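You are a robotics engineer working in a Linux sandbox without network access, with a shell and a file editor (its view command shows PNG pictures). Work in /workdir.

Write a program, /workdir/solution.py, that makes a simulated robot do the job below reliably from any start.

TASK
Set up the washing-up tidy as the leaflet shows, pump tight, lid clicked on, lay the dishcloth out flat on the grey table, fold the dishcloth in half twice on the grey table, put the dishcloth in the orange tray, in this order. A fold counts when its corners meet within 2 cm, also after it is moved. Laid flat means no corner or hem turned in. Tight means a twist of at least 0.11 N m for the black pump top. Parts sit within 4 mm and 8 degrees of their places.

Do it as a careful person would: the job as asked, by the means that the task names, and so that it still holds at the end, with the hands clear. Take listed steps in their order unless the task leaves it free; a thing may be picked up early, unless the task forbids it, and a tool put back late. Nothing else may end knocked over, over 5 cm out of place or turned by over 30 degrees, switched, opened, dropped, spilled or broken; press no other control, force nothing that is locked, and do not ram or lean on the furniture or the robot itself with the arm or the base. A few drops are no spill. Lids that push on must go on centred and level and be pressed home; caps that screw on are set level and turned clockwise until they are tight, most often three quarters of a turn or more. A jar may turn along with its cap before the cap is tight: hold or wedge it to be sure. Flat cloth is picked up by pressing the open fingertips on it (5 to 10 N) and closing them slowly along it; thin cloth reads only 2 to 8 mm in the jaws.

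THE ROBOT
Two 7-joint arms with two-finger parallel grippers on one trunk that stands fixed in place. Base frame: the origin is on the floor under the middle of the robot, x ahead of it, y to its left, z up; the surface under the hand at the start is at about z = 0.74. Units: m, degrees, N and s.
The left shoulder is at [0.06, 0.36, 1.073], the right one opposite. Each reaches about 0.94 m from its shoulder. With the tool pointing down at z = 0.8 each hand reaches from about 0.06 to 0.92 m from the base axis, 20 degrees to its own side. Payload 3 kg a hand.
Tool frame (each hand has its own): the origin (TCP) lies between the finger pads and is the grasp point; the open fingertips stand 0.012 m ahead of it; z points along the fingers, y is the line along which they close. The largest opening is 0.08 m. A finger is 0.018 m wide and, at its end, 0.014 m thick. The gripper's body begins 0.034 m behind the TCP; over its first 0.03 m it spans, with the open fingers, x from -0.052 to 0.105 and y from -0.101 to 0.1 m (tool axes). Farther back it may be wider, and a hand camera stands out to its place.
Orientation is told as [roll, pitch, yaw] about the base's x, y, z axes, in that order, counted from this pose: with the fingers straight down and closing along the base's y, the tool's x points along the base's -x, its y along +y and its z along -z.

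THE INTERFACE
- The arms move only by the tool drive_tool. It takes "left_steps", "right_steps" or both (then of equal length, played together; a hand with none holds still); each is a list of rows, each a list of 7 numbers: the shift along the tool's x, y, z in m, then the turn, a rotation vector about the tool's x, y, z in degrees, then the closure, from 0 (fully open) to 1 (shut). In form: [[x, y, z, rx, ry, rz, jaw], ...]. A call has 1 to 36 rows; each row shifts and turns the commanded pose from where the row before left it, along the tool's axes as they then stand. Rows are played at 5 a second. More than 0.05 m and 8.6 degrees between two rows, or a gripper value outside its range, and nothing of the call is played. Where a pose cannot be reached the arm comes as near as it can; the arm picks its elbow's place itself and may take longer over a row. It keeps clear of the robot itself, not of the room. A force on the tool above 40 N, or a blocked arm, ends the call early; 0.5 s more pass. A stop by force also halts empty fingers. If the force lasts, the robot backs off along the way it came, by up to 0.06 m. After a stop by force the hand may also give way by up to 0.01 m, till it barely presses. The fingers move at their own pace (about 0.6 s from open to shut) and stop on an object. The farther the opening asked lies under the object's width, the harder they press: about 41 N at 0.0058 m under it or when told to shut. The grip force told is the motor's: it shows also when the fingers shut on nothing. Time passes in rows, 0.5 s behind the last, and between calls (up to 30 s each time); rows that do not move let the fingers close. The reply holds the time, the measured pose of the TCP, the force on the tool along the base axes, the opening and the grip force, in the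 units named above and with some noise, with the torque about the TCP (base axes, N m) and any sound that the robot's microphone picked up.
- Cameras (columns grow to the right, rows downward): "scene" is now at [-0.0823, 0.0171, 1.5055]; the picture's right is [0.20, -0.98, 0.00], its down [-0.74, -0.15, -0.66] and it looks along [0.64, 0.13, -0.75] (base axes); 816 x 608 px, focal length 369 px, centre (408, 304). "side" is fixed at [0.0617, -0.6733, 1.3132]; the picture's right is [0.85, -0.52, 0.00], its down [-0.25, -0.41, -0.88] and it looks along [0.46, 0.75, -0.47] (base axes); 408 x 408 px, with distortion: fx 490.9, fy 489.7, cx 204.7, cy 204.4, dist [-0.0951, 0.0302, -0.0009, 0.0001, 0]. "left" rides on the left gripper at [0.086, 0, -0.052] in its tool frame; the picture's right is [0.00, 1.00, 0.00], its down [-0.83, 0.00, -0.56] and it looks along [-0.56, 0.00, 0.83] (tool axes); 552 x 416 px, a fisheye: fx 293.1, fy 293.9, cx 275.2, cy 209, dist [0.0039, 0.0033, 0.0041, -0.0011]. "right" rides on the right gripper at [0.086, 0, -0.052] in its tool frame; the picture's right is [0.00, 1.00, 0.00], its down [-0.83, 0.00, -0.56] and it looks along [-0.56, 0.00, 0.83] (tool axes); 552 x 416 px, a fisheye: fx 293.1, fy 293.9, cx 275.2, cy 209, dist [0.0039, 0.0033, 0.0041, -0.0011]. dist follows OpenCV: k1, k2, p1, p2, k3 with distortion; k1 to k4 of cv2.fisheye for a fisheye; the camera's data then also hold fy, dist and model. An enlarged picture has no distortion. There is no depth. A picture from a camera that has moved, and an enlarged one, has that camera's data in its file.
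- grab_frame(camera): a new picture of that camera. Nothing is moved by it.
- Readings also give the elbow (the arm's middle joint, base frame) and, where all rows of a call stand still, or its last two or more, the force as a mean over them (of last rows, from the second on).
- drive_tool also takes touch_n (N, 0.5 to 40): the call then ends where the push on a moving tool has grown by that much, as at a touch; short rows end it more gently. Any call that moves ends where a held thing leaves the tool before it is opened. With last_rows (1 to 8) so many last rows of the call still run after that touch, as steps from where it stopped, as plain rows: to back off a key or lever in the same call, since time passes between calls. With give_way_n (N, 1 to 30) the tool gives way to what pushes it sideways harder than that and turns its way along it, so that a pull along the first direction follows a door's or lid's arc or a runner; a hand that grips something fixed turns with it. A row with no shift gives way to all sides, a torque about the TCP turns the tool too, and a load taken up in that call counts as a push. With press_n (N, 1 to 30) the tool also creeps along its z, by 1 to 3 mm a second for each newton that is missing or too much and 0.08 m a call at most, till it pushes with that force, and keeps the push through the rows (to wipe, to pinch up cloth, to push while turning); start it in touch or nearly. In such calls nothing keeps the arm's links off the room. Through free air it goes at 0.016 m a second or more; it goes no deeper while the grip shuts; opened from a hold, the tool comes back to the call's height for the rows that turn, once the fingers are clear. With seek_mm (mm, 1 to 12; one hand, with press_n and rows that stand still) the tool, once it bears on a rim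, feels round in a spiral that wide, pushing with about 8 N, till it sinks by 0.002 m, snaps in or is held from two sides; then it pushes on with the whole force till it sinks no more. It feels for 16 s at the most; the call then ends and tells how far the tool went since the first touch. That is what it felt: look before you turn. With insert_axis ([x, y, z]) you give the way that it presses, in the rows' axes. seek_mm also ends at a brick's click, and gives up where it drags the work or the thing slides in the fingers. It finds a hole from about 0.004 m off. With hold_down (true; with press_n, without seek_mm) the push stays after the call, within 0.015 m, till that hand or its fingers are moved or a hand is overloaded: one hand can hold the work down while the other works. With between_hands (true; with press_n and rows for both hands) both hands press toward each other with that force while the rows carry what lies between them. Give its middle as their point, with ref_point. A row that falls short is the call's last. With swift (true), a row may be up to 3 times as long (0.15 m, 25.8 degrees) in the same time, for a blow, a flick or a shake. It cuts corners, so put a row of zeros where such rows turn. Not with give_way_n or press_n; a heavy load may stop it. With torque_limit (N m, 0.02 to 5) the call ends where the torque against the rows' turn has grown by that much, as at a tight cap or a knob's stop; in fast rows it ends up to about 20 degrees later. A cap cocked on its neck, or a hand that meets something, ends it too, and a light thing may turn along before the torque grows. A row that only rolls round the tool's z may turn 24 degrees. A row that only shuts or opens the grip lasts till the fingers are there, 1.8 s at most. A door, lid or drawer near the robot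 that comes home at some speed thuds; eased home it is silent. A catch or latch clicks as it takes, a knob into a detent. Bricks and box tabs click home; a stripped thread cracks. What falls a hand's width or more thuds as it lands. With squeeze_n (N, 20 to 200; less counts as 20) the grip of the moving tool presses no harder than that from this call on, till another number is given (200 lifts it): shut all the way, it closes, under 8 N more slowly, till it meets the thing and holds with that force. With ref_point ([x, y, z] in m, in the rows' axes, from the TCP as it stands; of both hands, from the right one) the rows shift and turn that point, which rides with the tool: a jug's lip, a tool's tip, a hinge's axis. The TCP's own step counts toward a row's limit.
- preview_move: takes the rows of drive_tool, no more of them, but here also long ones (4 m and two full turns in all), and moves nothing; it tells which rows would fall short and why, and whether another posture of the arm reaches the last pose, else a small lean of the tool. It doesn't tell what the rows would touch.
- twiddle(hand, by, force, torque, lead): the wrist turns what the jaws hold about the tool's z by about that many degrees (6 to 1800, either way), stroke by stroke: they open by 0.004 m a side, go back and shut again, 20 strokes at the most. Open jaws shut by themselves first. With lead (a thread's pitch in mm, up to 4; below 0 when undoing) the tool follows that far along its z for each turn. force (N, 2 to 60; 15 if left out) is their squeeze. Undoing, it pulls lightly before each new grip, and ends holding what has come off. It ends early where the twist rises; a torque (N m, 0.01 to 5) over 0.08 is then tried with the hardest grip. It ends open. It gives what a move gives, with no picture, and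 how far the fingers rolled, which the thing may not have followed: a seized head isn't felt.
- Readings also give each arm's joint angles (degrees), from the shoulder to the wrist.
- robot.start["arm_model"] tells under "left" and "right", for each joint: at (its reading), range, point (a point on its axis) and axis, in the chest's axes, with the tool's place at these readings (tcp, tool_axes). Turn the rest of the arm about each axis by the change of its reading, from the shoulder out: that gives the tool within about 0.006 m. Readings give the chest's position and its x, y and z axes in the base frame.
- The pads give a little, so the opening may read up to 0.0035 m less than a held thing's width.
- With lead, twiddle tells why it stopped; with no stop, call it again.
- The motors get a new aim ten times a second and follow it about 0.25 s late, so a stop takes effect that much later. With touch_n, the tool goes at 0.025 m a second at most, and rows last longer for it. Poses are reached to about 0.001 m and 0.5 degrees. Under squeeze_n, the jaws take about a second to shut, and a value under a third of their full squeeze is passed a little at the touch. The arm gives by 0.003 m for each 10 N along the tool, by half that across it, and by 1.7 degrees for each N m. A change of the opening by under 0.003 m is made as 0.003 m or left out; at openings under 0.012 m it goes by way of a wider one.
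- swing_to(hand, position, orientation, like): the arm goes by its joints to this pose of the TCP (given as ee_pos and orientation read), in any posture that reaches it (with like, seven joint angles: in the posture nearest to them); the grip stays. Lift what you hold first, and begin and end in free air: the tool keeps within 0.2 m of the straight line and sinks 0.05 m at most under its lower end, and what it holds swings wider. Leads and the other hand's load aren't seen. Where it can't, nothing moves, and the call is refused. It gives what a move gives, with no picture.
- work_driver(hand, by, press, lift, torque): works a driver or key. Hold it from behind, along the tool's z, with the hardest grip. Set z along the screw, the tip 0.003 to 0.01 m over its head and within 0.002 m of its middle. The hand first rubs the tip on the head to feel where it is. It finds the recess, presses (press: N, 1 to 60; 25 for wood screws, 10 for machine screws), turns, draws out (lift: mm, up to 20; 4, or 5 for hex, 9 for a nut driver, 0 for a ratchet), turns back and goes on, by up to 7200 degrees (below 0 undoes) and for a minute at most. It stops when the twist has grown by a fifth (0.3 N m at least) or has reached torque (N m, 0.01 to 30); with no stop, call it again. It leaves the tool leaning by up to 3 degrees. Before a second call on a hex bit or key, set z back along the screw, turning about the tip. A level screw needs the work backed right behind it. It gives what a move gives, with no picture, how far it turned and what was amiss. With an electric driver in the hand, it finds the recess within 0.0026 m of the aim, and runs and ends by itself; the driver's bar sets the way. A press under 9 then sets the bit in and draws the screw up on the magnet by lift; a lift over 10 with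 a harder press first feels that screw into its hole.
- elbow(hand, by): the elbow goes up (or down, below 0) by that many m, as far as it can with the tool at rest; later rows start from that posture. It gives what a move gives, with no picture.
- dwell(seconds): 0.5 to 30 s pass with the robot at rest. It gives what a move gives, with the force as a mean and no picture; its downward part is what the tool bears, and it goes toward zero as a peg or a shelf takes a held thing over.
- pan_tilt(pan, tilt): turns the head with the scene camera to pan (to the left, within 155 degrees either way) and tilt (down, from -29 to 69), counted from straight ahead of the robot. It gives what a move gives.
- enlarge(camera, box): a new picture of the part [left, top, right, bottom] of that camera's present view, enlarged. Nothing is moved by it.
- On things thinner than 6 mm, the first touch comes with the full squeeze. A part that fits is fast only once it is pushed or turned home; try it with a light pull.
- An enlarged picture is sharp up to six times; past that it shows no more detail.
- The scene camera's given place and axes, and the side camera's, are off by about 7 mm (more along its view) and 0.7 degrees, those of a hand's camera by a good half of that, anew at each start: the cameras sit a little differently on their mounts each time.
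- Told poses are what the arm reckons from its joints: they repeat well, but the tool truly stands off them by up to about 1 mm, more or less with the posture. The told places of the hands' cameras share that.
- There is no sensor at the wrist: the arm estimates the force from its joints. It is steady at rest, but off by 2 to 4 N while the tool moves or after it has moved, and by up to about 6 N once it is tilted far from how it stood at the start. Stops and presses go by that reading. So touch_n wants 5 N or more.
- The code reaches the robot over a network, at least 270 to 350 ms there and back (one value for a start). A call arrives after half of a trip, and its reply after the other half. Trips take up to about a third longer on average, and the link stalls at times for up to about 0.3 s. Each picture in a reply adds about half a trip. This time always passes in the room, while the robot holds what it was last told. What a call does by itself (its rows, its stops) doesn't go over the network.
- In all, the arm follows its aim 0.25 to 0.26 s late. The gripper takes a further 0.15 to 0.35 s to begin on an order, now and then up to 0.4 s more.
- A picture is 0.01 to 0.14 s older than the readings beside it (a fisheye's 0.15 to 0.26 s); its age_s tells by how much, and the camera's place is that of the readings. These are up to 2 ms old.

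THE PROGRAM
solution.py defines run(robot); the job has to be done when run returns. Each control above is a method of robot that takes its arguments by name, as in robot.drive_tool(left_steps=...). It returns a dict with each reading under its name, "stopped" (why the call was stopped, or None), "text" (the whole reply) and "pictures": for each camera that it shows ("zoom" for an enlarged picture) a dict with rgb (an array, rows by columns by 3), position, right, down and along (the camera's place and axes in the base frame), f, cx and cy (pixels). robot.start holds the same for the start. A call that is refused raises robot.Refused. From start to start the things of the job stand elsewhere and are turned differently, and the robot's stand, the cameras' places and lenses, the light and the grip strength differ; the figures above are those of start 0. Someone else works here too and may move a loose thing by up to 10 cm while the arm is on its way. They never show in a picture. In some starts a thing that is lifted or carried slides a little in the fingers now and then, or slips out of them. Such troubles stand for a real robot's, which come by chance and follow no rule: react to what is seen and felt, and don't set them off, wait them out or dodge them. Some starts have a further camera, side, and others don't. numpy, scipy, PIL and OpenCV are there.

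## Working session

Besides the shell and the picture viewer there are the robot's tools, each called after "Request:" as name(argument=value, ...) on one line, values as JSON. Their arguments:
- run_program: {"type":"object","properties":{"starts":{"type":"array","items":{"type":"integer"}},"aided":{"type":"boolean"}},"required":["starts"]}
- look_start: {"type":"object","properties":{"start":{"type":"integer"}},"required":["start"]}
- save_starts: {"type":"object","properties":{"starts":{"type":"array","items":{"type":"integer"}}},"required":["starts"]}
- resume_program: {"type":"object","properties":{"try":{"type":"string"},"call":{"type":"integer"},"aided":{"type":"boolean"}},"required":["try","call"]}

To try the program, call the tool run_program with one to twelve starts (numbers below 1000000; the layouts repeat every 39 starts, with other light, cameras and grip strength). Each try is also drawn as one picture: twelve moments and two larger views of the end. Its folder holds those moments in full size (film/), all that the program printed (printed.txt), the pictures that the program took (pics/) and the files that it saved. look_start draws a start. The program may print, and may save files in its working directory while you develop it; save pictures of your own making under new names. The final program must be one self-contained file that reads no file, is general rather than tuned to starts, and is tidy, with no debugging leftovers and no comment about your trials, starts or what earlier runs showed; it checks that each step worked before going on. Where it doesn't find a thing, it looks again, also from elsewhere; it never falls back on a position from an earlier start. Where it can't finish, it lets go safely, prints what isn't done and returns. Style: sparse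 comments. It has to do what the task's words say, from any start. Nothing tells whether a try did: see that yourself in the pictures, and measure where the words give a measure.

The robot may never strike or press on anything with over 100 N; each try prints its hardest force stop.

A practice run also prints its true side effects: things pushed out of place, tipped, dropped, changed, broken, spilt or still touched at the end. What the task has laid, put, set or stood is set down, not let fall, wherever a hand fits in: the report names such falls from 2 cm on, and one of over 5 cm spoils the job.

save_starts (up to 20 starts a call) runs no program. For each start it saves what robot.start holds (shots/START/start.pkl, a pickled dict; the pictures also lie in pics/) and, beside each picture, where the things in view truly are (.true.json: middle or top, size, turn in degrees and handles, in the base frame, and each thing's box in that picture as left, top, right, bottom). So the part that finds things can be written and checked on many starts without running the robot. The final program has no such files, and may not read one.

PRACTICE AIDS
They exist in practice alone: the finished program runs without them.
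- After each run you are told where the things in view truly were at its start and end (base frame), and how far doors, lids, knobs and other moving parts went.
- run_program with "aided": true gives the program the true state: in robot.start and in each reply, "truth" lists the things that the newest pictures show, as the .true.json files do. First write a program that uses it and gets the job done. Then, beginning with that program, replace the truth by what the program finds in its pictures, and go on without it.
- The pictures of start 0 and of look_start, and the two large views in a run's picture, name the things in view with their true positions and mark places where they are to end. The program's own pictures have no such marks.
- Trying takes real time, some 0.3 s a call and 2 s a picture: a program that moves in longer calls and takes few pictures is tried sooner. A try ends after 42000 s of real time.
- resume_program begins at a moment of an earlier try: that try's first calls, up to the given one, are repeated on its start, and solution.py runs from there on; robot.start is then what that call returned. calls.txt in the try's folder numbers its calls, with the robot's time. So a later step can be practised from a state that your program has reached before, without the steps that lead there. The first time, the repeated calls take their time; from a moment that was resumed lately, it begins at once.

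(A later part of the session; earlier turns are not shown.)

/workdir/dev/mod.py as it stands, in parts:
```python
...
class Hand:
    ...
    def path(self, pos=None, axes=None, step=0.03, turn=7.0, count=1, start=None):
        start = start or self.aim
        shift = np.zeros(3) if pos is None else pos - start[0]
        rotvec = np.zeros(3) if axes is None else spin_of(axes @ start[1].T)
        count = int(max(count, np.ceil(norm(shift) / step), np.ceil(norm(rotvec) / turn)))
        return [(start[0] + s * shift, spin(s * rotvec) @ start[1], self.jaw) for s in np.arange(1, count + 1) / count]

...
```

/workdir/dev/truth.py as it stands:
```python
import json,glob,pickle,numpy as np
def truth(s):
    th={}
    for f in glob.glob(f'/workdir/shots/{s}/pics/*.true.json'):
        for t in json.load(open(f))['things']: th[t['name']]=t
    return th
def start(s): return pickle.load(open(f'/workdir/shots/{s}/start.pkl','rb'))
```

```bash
            self.follow(bar([at_height(hands[0].aim.pos / 2 + hands[1].aim.pos / 2 - vec(0.05, 0, 0), way[0][2]), way[0]]), step=0.035)
            if 'shake' in name: self.shake()
            self.follow(bar(way[1:]), step=0.02)
            self.scene(tag + ' laid ' + name)
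        for h in hands: self.look(h)
        self.left_at = [at_height(h.pos, TABLE) for h in hands]
        if shift < 0:
            self.bear({h: h.aim.pos for h in hands}, 4)
        self.let_go({h: vec(abs(shift), 0, 0) for h in hands}, {h: 0.04 if shift < 0 else 0.03 for h in hands})
        self.rise(hands)
        return True


def fake_quad(q, stage): return q


def spread_of(C): return norm(C[:, None] - C).max()


def hem_point(outline, start, toward, reach):
    """The place on the outline `reach` short of the point nearest `toward`, coming from `start`."""
    n = len(outline.edge)
    i, j = (norm((outline.edge - p)[:, :2]).argmin() for p in (start, toward))
    sense = 1 if (j - i) % n < n / 2 else -1
    arc = outline.edge[(i + sense * np.arange((sense * (j - i)) % n + 1)) % n]
    ok = np.flatnonzero((norm(arc - arc[-1]) > reach) & (norm(arc - arc[0]) < 0.225))
    if not len(ok): return None
    p = arc[ok[-1]]
    near = (outline.mask > 0) & (norm(outline.grid - p) < 0.018)
    return Tip(p, bearing(outline.grid[near].mean(0) - p), 0.5)


def gather_views(job, room):
    left, right = job.hands
    parts = np.mean([p.pos for n, p in room.things.items() if n not in ('tray', 'leaflet')], 0); parts[2] = TABLE
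    heap = at_height(room.cloth[:, :3].mean(0), TABLE)
    for hand, centre, distance, leans, yaws in [(left, parts, 0.46, (0, 10), (0, -15, 15)), (left, parts, 0.4, (15, 5, 25), (90, 75, 105, 60)),
                                                (left, heap, 0.35, (20, 10), (-60, -45, -75)), (left, parts, 0.4, (10, 0), (-165, -150, -180, -135)),
                                                (right, heap, 0.35, (20, 10), (60, 45, 75)), (right, heap, 0.35, (10, 0), (165, 150, 180, 135)), (right, heap, 0.35, (10, 0), (-60, -45, -75, -30))]:
        try: job.view(hand, centre, distance, leans, yaws)
        except Trouble as e: log('   no view', hand.name, yaws, e)


def run(robot):
    body, room = Body(robot), Room()
    eyes = TrueEyes(body, room)
    k = STARTS.index(start_no())
    try:
        job = Laundry(body, room)
        job.park(body.left); job.park(body.right); eyes.look('scene')
        gather_views(job, room)
        home = room.things['tray']
        job.slide_tray(upright((min(room.front + 0.45, 0.825) + 0.12, job.middle - 0.33, TABLE), 90))
        centre = room.cloth[:, :3].mean(0); room.cloth = np.zeros((0, 4))
        passes, tugs, swept = 0, 0, 0
        for attempt in range(11):
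            outline = job.survey('pass%d' % attempt, centre if passes == 0 else None)
            C, op = cloth_truth()
            sheet = Sheet(outline) if op > 0.7 else None
            if sheet and sheet.misfit > 0.26: sheet = None
            off = norm((C - job.offset - sheet.place(CORNERS))[:, :2]) if sheet else np.ones(4)
            z = C[:, 2] - TABLE - 0.001
            log('RESULT pass', passes, op, norm(C - np.roll(C, 1, 0)).round(3), 'z', (z * 1000).round(), *(['off', (off * 1000).round(), 'misfit %.3f' % sheet.misfit, (sheet.missing() * 1e6).round()] if sheet else []))
            raised = [i for i in range(4) if z[i] > 0.0045 and off[i] < 0.045]
            if op >= 0.94 and raised and swept < 2 and (swept == 0 or off[raised].max() > 0.012):
                for i in raised:
                    log('CHOSEN sweep', i, (k + swept) % 2)
                    p = sheet.place(CORNERS[i]); job.sweep(p + job.offset, bearing(sheet.place(CORNERS[i] + 0.04 * heading(45 + 90 * i)[:2]) - p), (k + swept) % 2)
                swept += 1
                continue
            if op >= 0.975 and off.max() < 0.012 or passes >= 3 and op >= 0.97 and off.max() < 0.02 or passes == 4 or attempt == 10: break
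            clean = {}
            for i in range(4):
                near = [c for c in outline.corners if norm((C[i] - job.offset - c.pos)[:2]) < 0.012 and c.misfit < 0.21]
                if sheet and off[i] < 0.012:
                    clean[i] = Tip(at_height(C[i], TABLE), bearing(sheet.place(CORNERS[i] + 0.04 * heading(45 + 90 * i)[:2]) - sheet.place(CORNERS[i])), 0.08)
                elif near and z[i] < 0.014:
                    clean[i] = Tip(at_height(C[i], TABLE), near[0].inward, near[0].misfit)
            log('   clean', {i: round(t.fill, 2) for i, t in clean.items()})
            if passes == 0 and tugs < 2 and (tugs == 0 or 2 not in clean):
                p = at_height(C[2], TABLE)
                near = (outline.mask > 0) & (norm(outline.grid + job.offset - p) < 0.025)
                out = unit(at_height(p - outline.centre, 0)) + (0.7 if k % 2 else 0.3) * unit(at_height(p - C[1], 0))
                log('CHOSEN tug', unit(out).round(2)); tugs += 1
                job.tug(p + 0.016 * unit(at_height(outline.grid[near].mean(0) + job.offset - p, 0)), (0.05 if k % 4 < 2 else 0.075) * unit(out))
                continue
            pairs = []
            for i in range(4):
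                j = (i + 1) % 4; edge = CLOTH[i % 2]; nip = lambda n: 'bis' if n % 2 else 'cross'
                if i in clean and j in clean:
                    pairs.append((3 - 4 * clean[i].fill - 4 * clean[j].fill, [(clean[i], nip(i), i), (clean[j], nip(j), j)], edge))
                for a, b in ((i, j), (j, i)):
                    if a in clean and b not in clean and norm(C[a] - C[b]) > 0.13:
                        for reach in (0.06, 0.03):
                            tip = hem_point(outline, C[a] - job.offset, C[b] - job.offset, reach)
                            if tip and norm(tip.pos - C[a]) > 0.13:
                                pairs.append((2 * norm(tip.pos - C[a]) - 4 * clean[a].fill, [(clean[a], nip(a), a), (tip._replace(pos=tip.pos + job.offset), 'hem', b)], edge)); break
            tips = outline.tips()
            for a in tips:
                for b in tips:
                    if norm(a.pos - b.pos) > 0.16 and a.pos[1] > b.pos[1]:
                        pairs.append((4 * norm(a.pos - b.pos) - 2.5, [(t._replace(pos=t.pos + job.offset), 'hem', None) for t in (a, b)], CLOTH[0]))
            pairs.sort(key=lambda p: -p[0])
            plans = []
            for score, ends, edge in pairs[:6]:
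                for order in (ends, ends[::-1]):
                    cost, plan = job.plan_spread([e[0] for e in order], [NIPS[e[1]] for e in order], outline.centre, edge, 10 if sheet else 25)
                    if plan: log('   option', [e[1:] for e in order], 'score %.2f cost %.1f' % (score, cost))
                    if plan and plan[1]: plans.append((cost - 12 * score, [e[1:] for e in order], plan))
                if plans and score < 1.5 + pairs[0][0] - 2.5 and min(p[0] for p in plans) + 12 * score < 15: break
            if not plans: raise Trouble('no pair')
            _, chosen, plan = min(plans, key=lambda p: p[0])
            log('CHOSEN', chosen, 'away' if plan[5] else 'toward')
            if job.spread(plan, k % 3 != 0): passes += 1; swept = 0
        if op < 0.9: return

        # fold 1
        for attempt in range(2):
            sheet = Sheet(outline)
            points = sheet.place([(0.02, 0.165), (0.255, 0.165)]) + job.offset
            way = lambda mode: job.laying(0.155, 0.022, job.lane, mode)
            if job.drape('f1', job.plan_drape(points, 0.058, way('edge')), 8, 0.0012, 0.016, [(m, way(m)) for m in ('ramp', 'edge')] if k % 4 == 0 else ()): break
            outline = job.survey('missed')
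        else: return
        place = vec(job.near + 0.085, job.lane, TABLE)
        outline = job.survey('fold1', place, distance=0.38); C, op = cloth_truth()
        log('RESULT fold1', (norm(C[:, None] - C) + np.eye(4)).min(1).round(3), op, _LOG['truth']['dishcloth']['top_z'])

        # fold 2
        opening = [0.058, 0.066][k % 2]; force = 8
        y = job.middle - 0.105
        for attempt in range(3):
            quad = fake_quad(outline.quad(), 1) + job.offset
            mids = (quad + np.roll(quad, -1, 0)) / 2
            a, b = mids[mids[:, 0].argmin()], mids[mids[:, 0].argmax()]
            u = unit(b - a)
            job.thick = 0.002
            way = lambda mode: job.laying(0.125, 0.024, y, mode)
            plan = job.plan_drape(np.array([a + 0.018 * u, b - 0.024 * u]), opening, way('edge'))
            again = [[('ramp', way('ramp')), ('edge', way('edge'))], [('edge', way('edge'))], []][k % 3]
            if job.drape('f2', plan, force, 0.0031 if attempt < 2 else 0.001, [0, 0, 0.016][k // 2 % 3], again): break
            outline = job.survey('missed', place, distance=0.38); opening = [0.07, 0.056][attempt % 2]; force = 11
        else: return
        place = vec(job.near + 0.07, y, TABLE)
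        outline = job.survey('fold2', place, distance=0.34); C, op = cloth_truth()
        log('RESULT fold2', '%.3f' % spread_of(C), ((C - C.mean(0))[:, :2] * 1000).round().tolist(), op, _LOG['truth']['dishcloth']['top_z'])

        # carry
        rim, y = max(room.front + 0.02, 0.36), job.middle - 0.31
        job.slide_tray(upright((rim + 0.12, y, TABLE), 90))
        job.thick = 0.005; job.ignored = ('tray',)
        way = [vec(rim + x, y, TABLE + h) for x, h in [(-0.045, 0.17), (-0.045, 0.133), (0.03, 0.13), (0.1, 0.085), (0.15, 0.042), (0.17, 0.028)]]
        for attempt in range(2):
            force, opening = [(0, 0.066), (6, 0.062)][(k + attempt) % 2]
            plan = job.plan_drape(np.array(job.left_at) + vec(0.002, 0, 0), opening, way)
            if job.drape('carry', plan, force, 0.0031 if attempt == 0 else 0.001, [0.016, -0.02][k // 2 % 2]): break
        job.survey('moved', room.things['tray'].pos, distance=0.34); C, op = cloth_truth()
        log('RESULT moved', '%.3f' % spread_of(C), ((C - C.mean(0))[:, :2] * 1000).round().tolist(), op, _LOG['truth']['dishcloth']['top_z'])
        job.slide_tray(home)
        job.survey('home', room.things['tray'].pos, distance=0.34); C, op = cloth_truth()
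        log('RESULT home', '%.3f' % spread_of(C))
    except Trouble as e:
        log('TROUBLE', e); print('TROUBLE', e)


STARTS = [11, 15, 16, 14, 9, 0, 1, 2, 3, 10, 7, 8]
E
cat > dev/t1.py <<'E'
import sys; sys.path.insert(0,'/workdir/dev')
from fake import *
import time,pic,data,glob
flatpic=pic.load(glob.glob('/workdir/runs/015_start14/pics/073*zoom.png')[0]); flatC=None
for n in map(int,sys.argv[1:]):
    print('=====',n)
    mod.start_no=lambda:n
    if n not in mod.STARTS: mod.STARTS.append(n)
    f=Fake(n); f.start['pictures']['zoom']=f.start['pictures']['scene']
    orig=f.drive_tool; st={'n':0}
    def dt(**kw):
        if kw.get('touch_n')==5 and len(kw['left_steps'])>14: kw={k:v[:5] for k,v in kw.items() if 'steps' in k}; stop='touch'
        else: stop=None
        if kw.get('swift'): return f.reply()
        r=orig(**kw); r['stopped']=stop
        for h in('left','right'):
            if r[h+'_finger_gap']<0.001: r[h+'_finger_gap']=0.004
            if r[h+'_ee_pos'][2]<0.756: r[h+'_ft_force']=[0,0,12 if r[h+'_finger_gap']>0.01 else 8]
        return r
    f.drive_tool=dt
    t=f.T['grey table']['top']; x=max(t[0]-0.3525+0.025,0.34); y=t[1]-0.16
    def rect(c,a,b,d): return np.array([vec(c,TABLE+.001)+i*a/2*heading(d)+j*b/2*heading(d+90) for i,j in((-1,1),(-1,-1),(1,-1),(1,1))])
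    flat=rect((x+.165,y),.33,.275,0)
    def state():
        c=f.T['dishcloth']
        if st['n']<3: return np.array(c['own_corners']),0.3
        C=flat.copy()
        if st['n']==3: C[3]+=(-.02,-.02,0); return C,0.9
        if st['n']==4: C[1,2]+=.01; return C,0.98
        return C,0.99
    def ct(say=None):
        if say and say.startswith('pass'): st['n']+=1
        return state()
    class Paint:
        def sample(s,G):
            C=flat; P=np.stack([(G-C[0])@unit(C[1]-C[0]),(G-C[0])@unit(C[3]-C[0])],-1); g=plaid(P)[...,None]
            return ((1-g)*np.array([130,130,130])+g*np.array([55,100,70])).astype(np.float32)
    O=mod.Outline
    class Out(O):
        def __init__(s,v,c): O.__init__(s,v if st['n']<3 else Paint(),c)
    mod.Outline=Out
    mod.cloth_truth=ct; mod.fake_quad=lambda q,s: rect((x+.085,y),.164,.276,0)
    t0=time.time(); mod.run(f); print('cpu %.1f'%(time.time()-t0),'sim %.0f'%f.t); mod.Outline=O
E
python3 dev/build.py mod src/a_core.py src/b_room.py src/c_view.py dev/aided.py src/e_sheet.py dev/cl3.py; cd dev/v; python3 ../t1.py 11 8 2>&1 | grep -v -E '^  #|bear|^CLOTH|^STATE|offset|HELD' | cut -c1-170
```

```text
===== 11
   tray cost 3.4
RESULT pass 0 0.3 [0.153 0.051 0.081 0.222] z [ 0. 20.  0.  0.]
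   clean {3: np.float32(0.14)}
CHOSEN tug [-0.19 -0.98  0.  ]
RESULT pass 0 0.3 [0.153 0.051 0.081 0.222] z [ 0. 20.  0.  0.]
   clean {3: np.float32(0.14)}
CHOSEN tug [-0.19 -0.98  0.  ]
RESULT pass 0 0.9 [0.311 0.275 0.33  0.256] z [0. 0. 0. 0.] off [ 0.  1.  1. 28.] misfit 0.053 [0. 0. 0. 0.]
   clean {0: 0.08, 1: 0.08, 2: 0.08}
   option [('cross', 0), ('bis', 1)] score 2.36 cost 31.6
   option [('bis', 1), ('cross', 2)] score 2.36 cost 8.0
   option [('cross', 2), ('bis', 1)] score 2.36 cost 14.1
   option [('cross', 0), ('hem', 3)] score 0.13 cost 10.5
   option [('hem', 3), ('cross', 0)] score 0.13 cost 34.4
CHOSEN [('bis', 1), ('cross', 2)] toward
   pinch right [ 0.648  -0.1855  0.74  ] dir 45 [90.  0.  0.  0.] yaw 135 [  16.   34.   -0.  104.    0.   42. -119.]
   pinch left [ 0.354  -0.1935  0.74  ] dir 45 [-90.   0.   0.   0.] yaw -45 [ 65.  28.   0. 114.  -0.  38.  21.]
   SPAN 0.305 edge 0.362 toward
RESULT pass 1 0.98 [0.33  0.275 0.33  0.275] z [ 0. 10.  0.  0.] off [0. 1. 1. 0.] misfit 0.053 [0. 0. 0. 0.]
CHOSEN sweep 1 0
RESULT pass 1 0.99 [0.33  0.275 0.33  0.275] z [0. 0. 0. 0.] off [1. 0. 0. 1.] misfit 0.053 [0. 0. 0. 0.]
   drape options [np.float64(7.4)]
   pinch right [ 0.5049 -0.1874  0.74  ] dir -0 [ 90.   0. -15. -30.] yaw 90 [ 17.  12.   2. 140. -25.  36. -49.]
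   pinch left [0.5049 0.0472 0.74  ] dir -0 [-90.   0.   0.   0.] yaw -90 [ 32.  17.  -1. 133.   0.  30. -59.]
RESULT fold1 [0.275 0.275 0.275 0.275] 0.99 0.811
   drape options [np.float64(8.8), np.float64(32.1)]
   pinch right [ 0.483 -0.07   0.741] dir 90 [90.  0. 30. 30.] yaw 180 [   3.   35.   28.  106.   -1.   69. -150.]
   pinch left [ 0.361 -0.07   0.741] dir 90 [-90.   0.   0.   0.] yaw -0 [ 58.  15.   1. 137.  -0.  28.  59.]
   WARN hands 0.005
   WARN hands 0.006
RESULT fold2 0.430 [[-165.0, 138.0], [-165.0, -138.0], [165.0, -138.0], [165.0, 138.0]] 0.99 0.811
   tray cost 2.1
   drape options [np.float64(53.9)]
   pinch right [ 0.472 -0.076  0.74 ] dir -0 [ 90.   0.   0. -15.] yaw 90 [ 32.  12.  -1. 142.   0.  26. -60.]
   pinch left [0.472 0.046 0.74 ] dir -0 [-90.   0.   0. -15.] yaw -90 [ 34.  14.  -1. 139.   0.  28. -57.]
   WARN hands 0.009
   WARN hands 0.009
   WARN right fine 0.89 room 0.043 [ 28. -30.  -6. 174. -24.  45. -49.]
   WARN hands 0.008
   WARN right fine 0.82 room -0.026 [ 20.  26.  -8. 136. -28.  24. -52.]
RESULT moved 0.430 [[-165.0, 138.0], [-165.0, -138.0], [165.0, -138.0], [165.0, 138.0]] 0.99 0.811
   tray cost 3.2
RESULT home 0.430
cpu 24.3 sim 263
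===== 8
   tray cost 4.2
RESULT pass 0 0.3 [0.161 0.11  0.019 0.234] z [0. 0. 3. 0.]
   clean {}
CHOSEN tug [ 0.49 -0.87  0.  ]
RESULT pass 0 0.3 [0.161 0.11  0.019 0.234] z [0. 0. 3. 0.]
   clean {}
CHOSEN tug [ 0.49 -0.87  0.  ]
RESULT pass 0 0.9 [0.311 0.275 0.33  0.256] z [0. 0. 0. 0.] off [ 0.  1.  1. 28.] misfit 0.053 [0. 0. 0. 0.]
   clean {0: 0.08, 1: 0.08, 2: 0.08}
   option [('cross', 0), ('bis', 1)] score 2.36 cost 11.7
   option [('bis', 1), ('cross', 2)] score 2.36 cost 12.1
   option [('cross', 2), ('bis', 1)] score 2.36 cost 14.4
   option [('cross', 0), ('hem', 3)] score 0.13 cost 13.0
   option [('hem', 3), ('cross', 0)] score 0.13 cost 35.4
CHOSEN [('cross', 0), ('bis', 1)] toward
   pinch right [ 0.354  -0.1435  0.74  ] dir 45 [-90.   0.  15.   0.] yaw -45 [ 40.  -4. -11. 162.  29.  29.  47.]
   pinch left [0.362  0.0955 0.74  ] dir 45 [-90.  -5.   0.   0.] yaw -50 [ 38.  -1.  -2. 160.  -0.  20. -13.]
   SPAN 0.255 edge 0.312 toward
   SHAKEN 0.0 0.0
RESULT pass 1 0.98 [0.33  0.275 0.33  0.275] z [ 0. 10.  0.  0.] off [0. 1. 1. 0.] misfit 0.053 [0. 0. 0. 0.]
CHOSEN sweep 1 1
RESULT pass 1 0.99 [0.33  0.275 0.33  0.275] z [0. 0. 0. 0.] off [1. 0. 0. 1.] misfit 0.053 [0. 0. 0. 0.]
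   drape options [np.float64(7.8)]
   pinch right [ 0.5049 -0.1374  0.74  ] dir -0 [ 90.   0.   0. -15.] yaw 90 [ 68.  17. -42. 140.  24.  29. -85.]
   pinch left [0.5049 0.0972 0.74  ] dir -0 [-90.   0.   0.  15.] yaw -90 [ 27.  14.  -1. 138.   0.  28. -64.]
RESULT fold1 [0.275 0.275 0.275 0.275] 0.99 0.785
   drape options [np.float64(32.9), np.float64(13.4)]
   pinch right [ 0.361 -0.02   0.741] dir -90 [90.  0. 15.  0.] yaw -0 [ 37.   6.  13. 153. -48.  17.  95.]
   pinch left [ 0.483 -0.02   0.741] dir -90 [-90.   0. -15. -15.] yaw -180 [  11.   35.   28.  106.   -9.   55. -138.]
   WARN left fine 0.91 room 0.013 [ 12.  28.  20. 140.  31.   7. -91.]
RESULT fold2 0.430 [[-165.0, 138.0], [-165.0, -138.0], [165.0, -138.0], [165.0, 138.0]] 0.99 0.785
   tray cost 1.7
   drape options [np.float64(31.2)]
   pinch right [ 0.472 -0.026  0.74 ] dir -0 [ 90.   0.   0. -15.] yaw 90 [ 36.  15.  -1. 136.   0.  28. -55.]
   pinch left [0.472 0.096 0.74 ] dir -0 [-90.   0.   0. -15.] yaw -90 [ 30.  11.  -1. 144.   0.  26. -62.]
   WARN hands 0.008
   WARN hands 0.005
   WARN right fine 1.00 room -0.026 [ 26.  27.  -9. 134. -24.  26. -50.]
   WARN hands 0.008
RESULT moved 0.430 [[-165.0, 138.0], [-165.0, -138.0], [165.0, -138.0], [165.0, 138.0]] 0.99 0.785
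   tray cost 2.2
RESULT home 0.430
cpu 22.0 sim 245
```

```bash
cd /workdir; python3 - <<'E'
import sys; sys.path.insert(0,'dev')
from truth import *
for s in range(20):
    T=truth(s); t=T['grey table']['top']; o=np.array([t[0]-.3525,t[1]])
    b=T['tidy base']; c=np.array(b['centre'][:2])-o; a=np.radians(b['yaw']); e=[c+k*.108*np.array([np.cos(a),np.sin(a)]) for k in(1,-1)]; e=min(e,key=lambda p:p[1])
    print(s,'front %.2f y %.2f'%tuple(o),'base',c.round(2),b['yaw'],'right end',e.round(2),'block',(np.array(T['pump block']['centre'][:2])-o).round(2),'leaflet',(np.array(T['tidy leaflet']['centre'][:2])-o).round(2),T['tidy leaflet']['yaw'])
m=start(0)['arm_model']['left']; print(m['range'])
E
```

```text
Traceback (most recent call last):
  File "<stdin>", line 6, in <module>
KeyError: 'tidy leaflet'
```

```bash
cd /workdir; ls; ls dev src; wc -l src/* dev/*.py; cat dev/cl3.py
```

```text
dev
pics
runs
shots
solution.py
src
start0
dev:
__pycache__
aided.py
asm0.py
build.py
cl0.py
cl1.py
cl2.py
cl3.py
data.py
devhead.py
exp1.py
fake.py
g1.py
kin0.py
lay.py
lay2.py
lg.sh
lib0.py
mod.py
pic.py
rec.py
sheet.py
surveys.py
t1.py
truth.py
tw.py
v

src:
a_core.py
b_room.py
c_view.py
e_sheet.py
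   425 src/a_core.py
    63 src/b_room.py
    62 src/c_view.py
   146 src/e_sheet.py
    65 dev/aided.py
   176 dev/asm0.py
    14 dev/build.py
   351 dev/cl0.py
   434 dev/cl1.py
   493 dev/cl2.py
   526 dev/cl3.py
    18 dev/data.py
    31 dev/devhead.py
    23 dev/exp1.py
    26 dev/fake.py
    17 dev/g1.py
    18 dev/kin0.py
    25 dev/lay.py
    23 dev/lay2.py
    93 dev/lib0.py
  1331 dev/mod.py
     6 dev/pic.py
     7 dev/rec.py
    17 dev/sheet.py
    13 dev/surveys.py
    43 dev/t1.py
     7 dev/truth.py
    17 dev/tw.py
  4470 total
# A way to take the cloth: the place down from the held hem and along it, the closing direction, the opening, where the cloth leaves the jaws,
# the hand's shift as the jaws open, and how far the way into the cloth is turned from straight down it.
Nip = namedtuple('Nip', 'down along angle opening foot shift bias')
NIPS = {'bis': Nip(0.014, 0.014, 45, 0.036, (0.027, 0.027), 0.022, 45),
        'cross': Nip(0.022, 0.022, -45, 0.046, (0.022, 0.03), 0, 45),
        'hem': Nip(0.02, 0, 90, 0.056, (0.02, 0.08), 0.028, 0)}
Pinch = namedtuple('Pinch', 'pos inward opening slack', defaults=[0])
Hold = namedtuple('Hold', 'station flip skew lean end_lean')


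def cloth_truth(say=None):
    c = _LOG['truth']['dishcloth']
    if say is not None: log('CLOTH', say, c['own_corners'], c['lies_open'], c['top_z'])
    return np.array(c['own_corners']), c['lies_open']


def spins(v):
    return spin(v.reshape(-1, 3)).reshape(v.shape + (3,))


def cloth_axes(hand, style, pos, inward, share=1):
    """Closing along `inward`, leaning about that line; off the table, the tool also leans to keep the wrist in easy reach."""
    flip, skew, lean, end_lean = np.asarray(style, float).T
    inward, lean = np.broadcast_arrays(inward + (1 - share) * skew, lean + share * (end_lean - lean))
    axes = spins(lean[..., None] * heading(inward)) @ spins((inward + flip)[..., None] * UP) @ tool_axes(0)
    wrist = pos - 0.207 * axes[..., 2] - hand.chain.points[0]
    height = pos[..., 2] - TABLE
    excess = (np.clip(norm(wrist) - 0.755, 0, 0.1) * np.clip((height - 0.04) / 0.06, 0, 1)
              - np.clip(0.29 - norm(wrist[..., :2]), 0, 0.1) * np.clip((height - 0.025) / 0.035, 0, 1))
    return spins(300 * excess[..., None] * unit(np.cross(wrist, UP))) @ axes


class Laundry:
    def __init__(self, body, room):
        self.body, self.room = body, room
        self.hands = body.left, body.right
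        self.n = 0
        self.middle = room.wall - 0.459
        self.lane = self.middle - 0.16
        self.near = max(room.front + 0.025, 0.34)
        self.centre = vec(self.near + 0.165, self.lane, TABLE)
        self.holds = {}
        self.offset = np.zeros(3)

    def solids(self):
        return self.room.solids('cloth', *self.ignored)
    ignored = ()

    def park(self, hand):
        pos = vec(0.4, self.lane + 0.36 * hand.side, 1.08)
        if norm(hand.pos - pos) > 0.03:
            options = [(pos, tool_axes(yaw), abs(yaw) / 50, None) for yaw in (0, -20, 20)]
            hand.swing(hand.stations(options, self.solids(), hand.gap, 0.0), self.solids())

    def look(self, hand):
        self.body.call('grab_frame', camera=hand.name)

    def scene(self, tag):
        self.body.call('enlarge', camera='scene', box=[300, 190, 620, 430])
        C, op = cloth_truth(tag)
        o = (self.hands[0].pos + self.hands[1].pos) / 2
        log('STATE', tag, op, ' '.join('(%4.0f %4.0f %4.0f)' % tuple(q) for q in 1000 * (C - at_height(o, o[2] if 'hang' in tag else TABLE + .001))))
        return C, op

    def view(self, hand, centre, distance, leans=(0, 10, 20), yaws=np.arange(-180, 180, 15.0)):
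        self.park(hand.other)
        hand.swing(hand.stations(viewpoints(centre, distance, leans, yaws), self.room.solids(), hand.gap, 0.0), self.room.solids())
        return View(self.body.call('enlarge', camera=hand.name, box=[110, 0, 440, 295])['pictures']['zoom'])

    def survey(self, tag, centre=None, distance=0.45):
        centre = self.centre if centre is None else centre
        view = self.view(self.body.right, centre, distance)
        C, op = cloth_truth(tag)
        outline = Outline(view, centre)
        outline.corners = [outline.corner(t) for t in outline.tips()] if tag.startswith('pass') else []
        near = [C[c.number] - c.pos for c in outline.corners if c.misfit < 0.14 and norm((C[c.number] - c.pos)[:2]) < 0.012 and C[c.number, 2] < TABLE + 0.005]
        if near: self.offset = at_height(np.median(near, 0), 0)
        log('   offset', self.offset, len(near))
        im = outline.image[..., ::-1].astype(np.uint8).copy(); self.n += 1
        px = lambda p: (int((outline.grid[0, 0, 1] - p[1]) * 1000), int((outline.grid[0, 0, 0] - p[0]) * 1000))
        for i, c in enumerate(C - self.offset): cv2.circle(im, px(c), 2, (0, 0, 255), -1); cv2.putText(im, str(i), px(c), 0, 0.5, (0, 255, 255))
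        cv2.putText(im, '%s %.2f' % (tag, op), (85, 110), 0, 0.7, (0, 255, 255), 2)
        cv2.imwrite('top%02d.png' % self.n, im[70:530, 70:530])
        return outline

    def tray_grips(self, pose):
        ahead = max((s * pose.axes[:, 1] for s in (1, -1)), key=lambda a: a[0])
        return at_height(pose.pos - 0.1185 * ahead, TABLE + 0.02), bearing(ahead)

    def slide_tray(self, goal):
        hand, room = self.body.right, self.room
        rim, yaw = self.tray_grips(room.things['tray'])
        end, end_yaw = self.tray_grips(goal)
        hand.set_gap(0.03)
        options = [(rim, tool_axes(yaw + turn, pitch), abs(pitch) / 10, None) for turn in (-90, 90) for pitch in (0, -15, 15)]
        stations = hand.stations(options, room.solids('cloth', 'tray'), 0.03, 0.07)
        corner = vec(min(rim[0], end[0]), (end if end[0] > rim[0] else rim)[1], rim[2])
        way = np.vstack([np.linspace(rim, corner, 4), np.linspace(corner, end, 10)])
        turned = np.r_[np.linspace(0, 1, 4), np.ones(10)] if end[0] > rim[0] else np.r_[np.zeros(4), np.linspace(0, 1, 10)]
        axes = spins(turned[:, None, None] * (end_yaw - yaw) * UP) @ np.array([s.axes for s in stations])
        q, fine = hand.chain.follow(np.array([s.q for s in stations]), np.broadcast_to(way[:, None], axes.shape[:-1]), axes)
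        extra = 20 * ~fine.all(0) + np.maximum(15 - hand.chain.leeway(q).min(0), 0) / 5 + crowding(clearance(room.solids('cloth', 'tray')[1:], hand.hull(q)).min(0))
        stations = sorted((s._replace(cost=s.cost + e) for s, e in zip(stations, extra)), key=lambda s: s.cost); log('   tray cost %.1f' % stations[0].cost)
        station = hand.swing(stations, room.solids('cloth'))
        hand.move(station.pos, touch_n=8)
        hand.set_gap(0)
        axes = spin((end_yaw - yaw) * UP) @ station.axes
        self.duet({hand: [(corner, axes if end[0] > rim[0] else station.axes), (end, axes)]}, step=0.025, turn=4, check=False)
        hand.set_gap(0.03)
        hand.move(hand.pos + 0.1 * UP)
        room.things['tray'] = goal

    def finger(self, pos, yaws):
        """Brings the shut fingertips of the better placed hand to just over a point."""
        low = at_height(pos, TABLE + 0.021)
        options = [(low, tool_axes(yaw), 0, None) for yaw in yaws]
        found = [(s[0].cost + 3 * hand.side * (self.lane - pos[1]), hand.side, s) for hand in self.hands for s in [hand.stations(options, self.solids(), 0.0, 0.08, alone=True)] if s]
        if not found: raise Trouble('the cloth cannot be reached')
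        _, side, stations = min(found, key=lambda f: f[0])
        hand = self.hands[side < 0]
        self.park(hand.other)
        hand.set_gap(0)
        hand.swing(stations, self.solids())
        hand.move(at_height(pos, TABLE + 0.03))
        return hand

    def tug(self, pos, shift):
        hand = self.finger(pos, bearing(shift) + np.array([0, 180, 30, -30, 150, -150]))
        self.bear({hand: pos}, 4)
        hand.move(hand.aim.pos + shift, step=0.008)
        self.rise([hand])

    def sweep(self, pos, inward, variant):
        at = lambda s, z: at_height(pos + (s + 0.009) * heading(inward), TABLE + 0.012 + z)
        hand = self.finger(at(0.05, 0), [inward, inward + 180])
        way = [(0.05, 0.004), (0.034, 0.004), (0.02, 0.012), (0.008, 0.012), (-0.008, 0.007)] if variant else [(0.05, 0.004), (0.02, 0.004), (0.006, 0.006), (-0.008, 0.006)]
        self.duet({hand: [(at(*p), None) for p in way]}, step=0.005, check=False)
        self.bear({hand: hand.aim.pos}, 5)
        self.rise([hand])

    def plan(self, pinches, courses):
        """Postures from which the hands can pinch and then follow their courses of (position, closing direction, share)."""
        solids, plans = self.solids(), []
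        for hand, pinch in pinches.items():
            low = at_height(pinch.pos, TABLE + 0.021)
            styles = lattice([-90, 90], np.linspace(-pinch.slack, pinch.slack, 5 if pinch.slack else 1), [0, -15, 15, -30, 30], [0])
            options = [(low, axes, abs(style[1]) / 20 + abs(style[2]) / 15, tuple(style[:3])) for style, axes in zip(styles, cloth_axes(hand, styles, low, pinch.inward, 0))]
            stations = hand.stations(options, solids, pinch.opening, 0.07, alone=True, keep=len(options))
            stations = [s for i, s in enumerate(stations) if sum(s.tag == t.tag for t in stations[:i]) < 2]
            holds = [Hold(s, *s.tag, lean) for s in stations for lean in (0, -15, 15, -30, 30) if abs(lean - s.tag[2]) <= (30 if pinch.slack else 15)]
            if not holds:
                return 99, None
            pos, *rest = (np.array(column)[:, None] for column in zip((low, pinch.inward, 0), *courses[hand]))
            axes = cloth_axes(hand, [h[1:] for h in holds], pos, *rest)
            q, fine = hand.chain.follow(np.array([h.station.q for h in holds]), np.broadcast_to(pos, axes.shape[:-1]), axes)
            cost = (np.array([h.station.cost + (abs(h.end_lean) + abs(h.end_lean - h.lean)) / 30 for h in holds])
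                    + np.maximum(20 - hand.chain.leeway(q).min(0), 0) / 10 + np.maximum(50 - q[..., 3].min(0), 0) / 6
                    + 20 * (1 - fine.mean(0)) + 20 * ~fine.all(0))
            order = np.argsort(cost)
            keep = [i for n, i in enumerate(order) if sum(holds[i][1:4] == holds[j][1:4] for j in order[:n]) < (1 if pinch.slack else 4)][:36]
            hulls = hand.hull(q[np.r_[0:len(q) - 1:2, -1]][:, keep])
            room = clearance(solids[1:], hulls).min(0)
            plans.append(([holds[i] for i in keep], cost[keep] + crowding(room / 2) + 20 * (room < 0.003), hulls))
        (firsts, first_cost, first_hulls), (seconds, second_cost, second_hulls) = plans
        apart = np.array([separation(first_hulls[:, i, None], second_hulls).min(0) for i in range(len(firsts))])
        cost = first_cost[:, None] + second_cost + crowding(apart / 2) + 40 * (apart < 0.004)
        i, j = np.unravel_index(cost.argmin(), cost.shape)
        return cost[i, j], dict(zip(pinches, (firsts[i], seconds[j])))

    def pinch(self, pinches, holds, force=7):
        """The hands hover, go down and pinch; returns those that hold cloth."""
        self.holds = holds
        self.body.play({h: [(h.aim.pos, h.aim.axes, 1 - p.opening / OPEN)] for h, p in pinches.items()})
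        middle = np.mean([p.pos for p in pinches.values()], 0)
        for hand in sorted(pinches, key=lambda h: h.side):
            if hand.side < 0: self.park(hand.other)
            station = holds[hand].station
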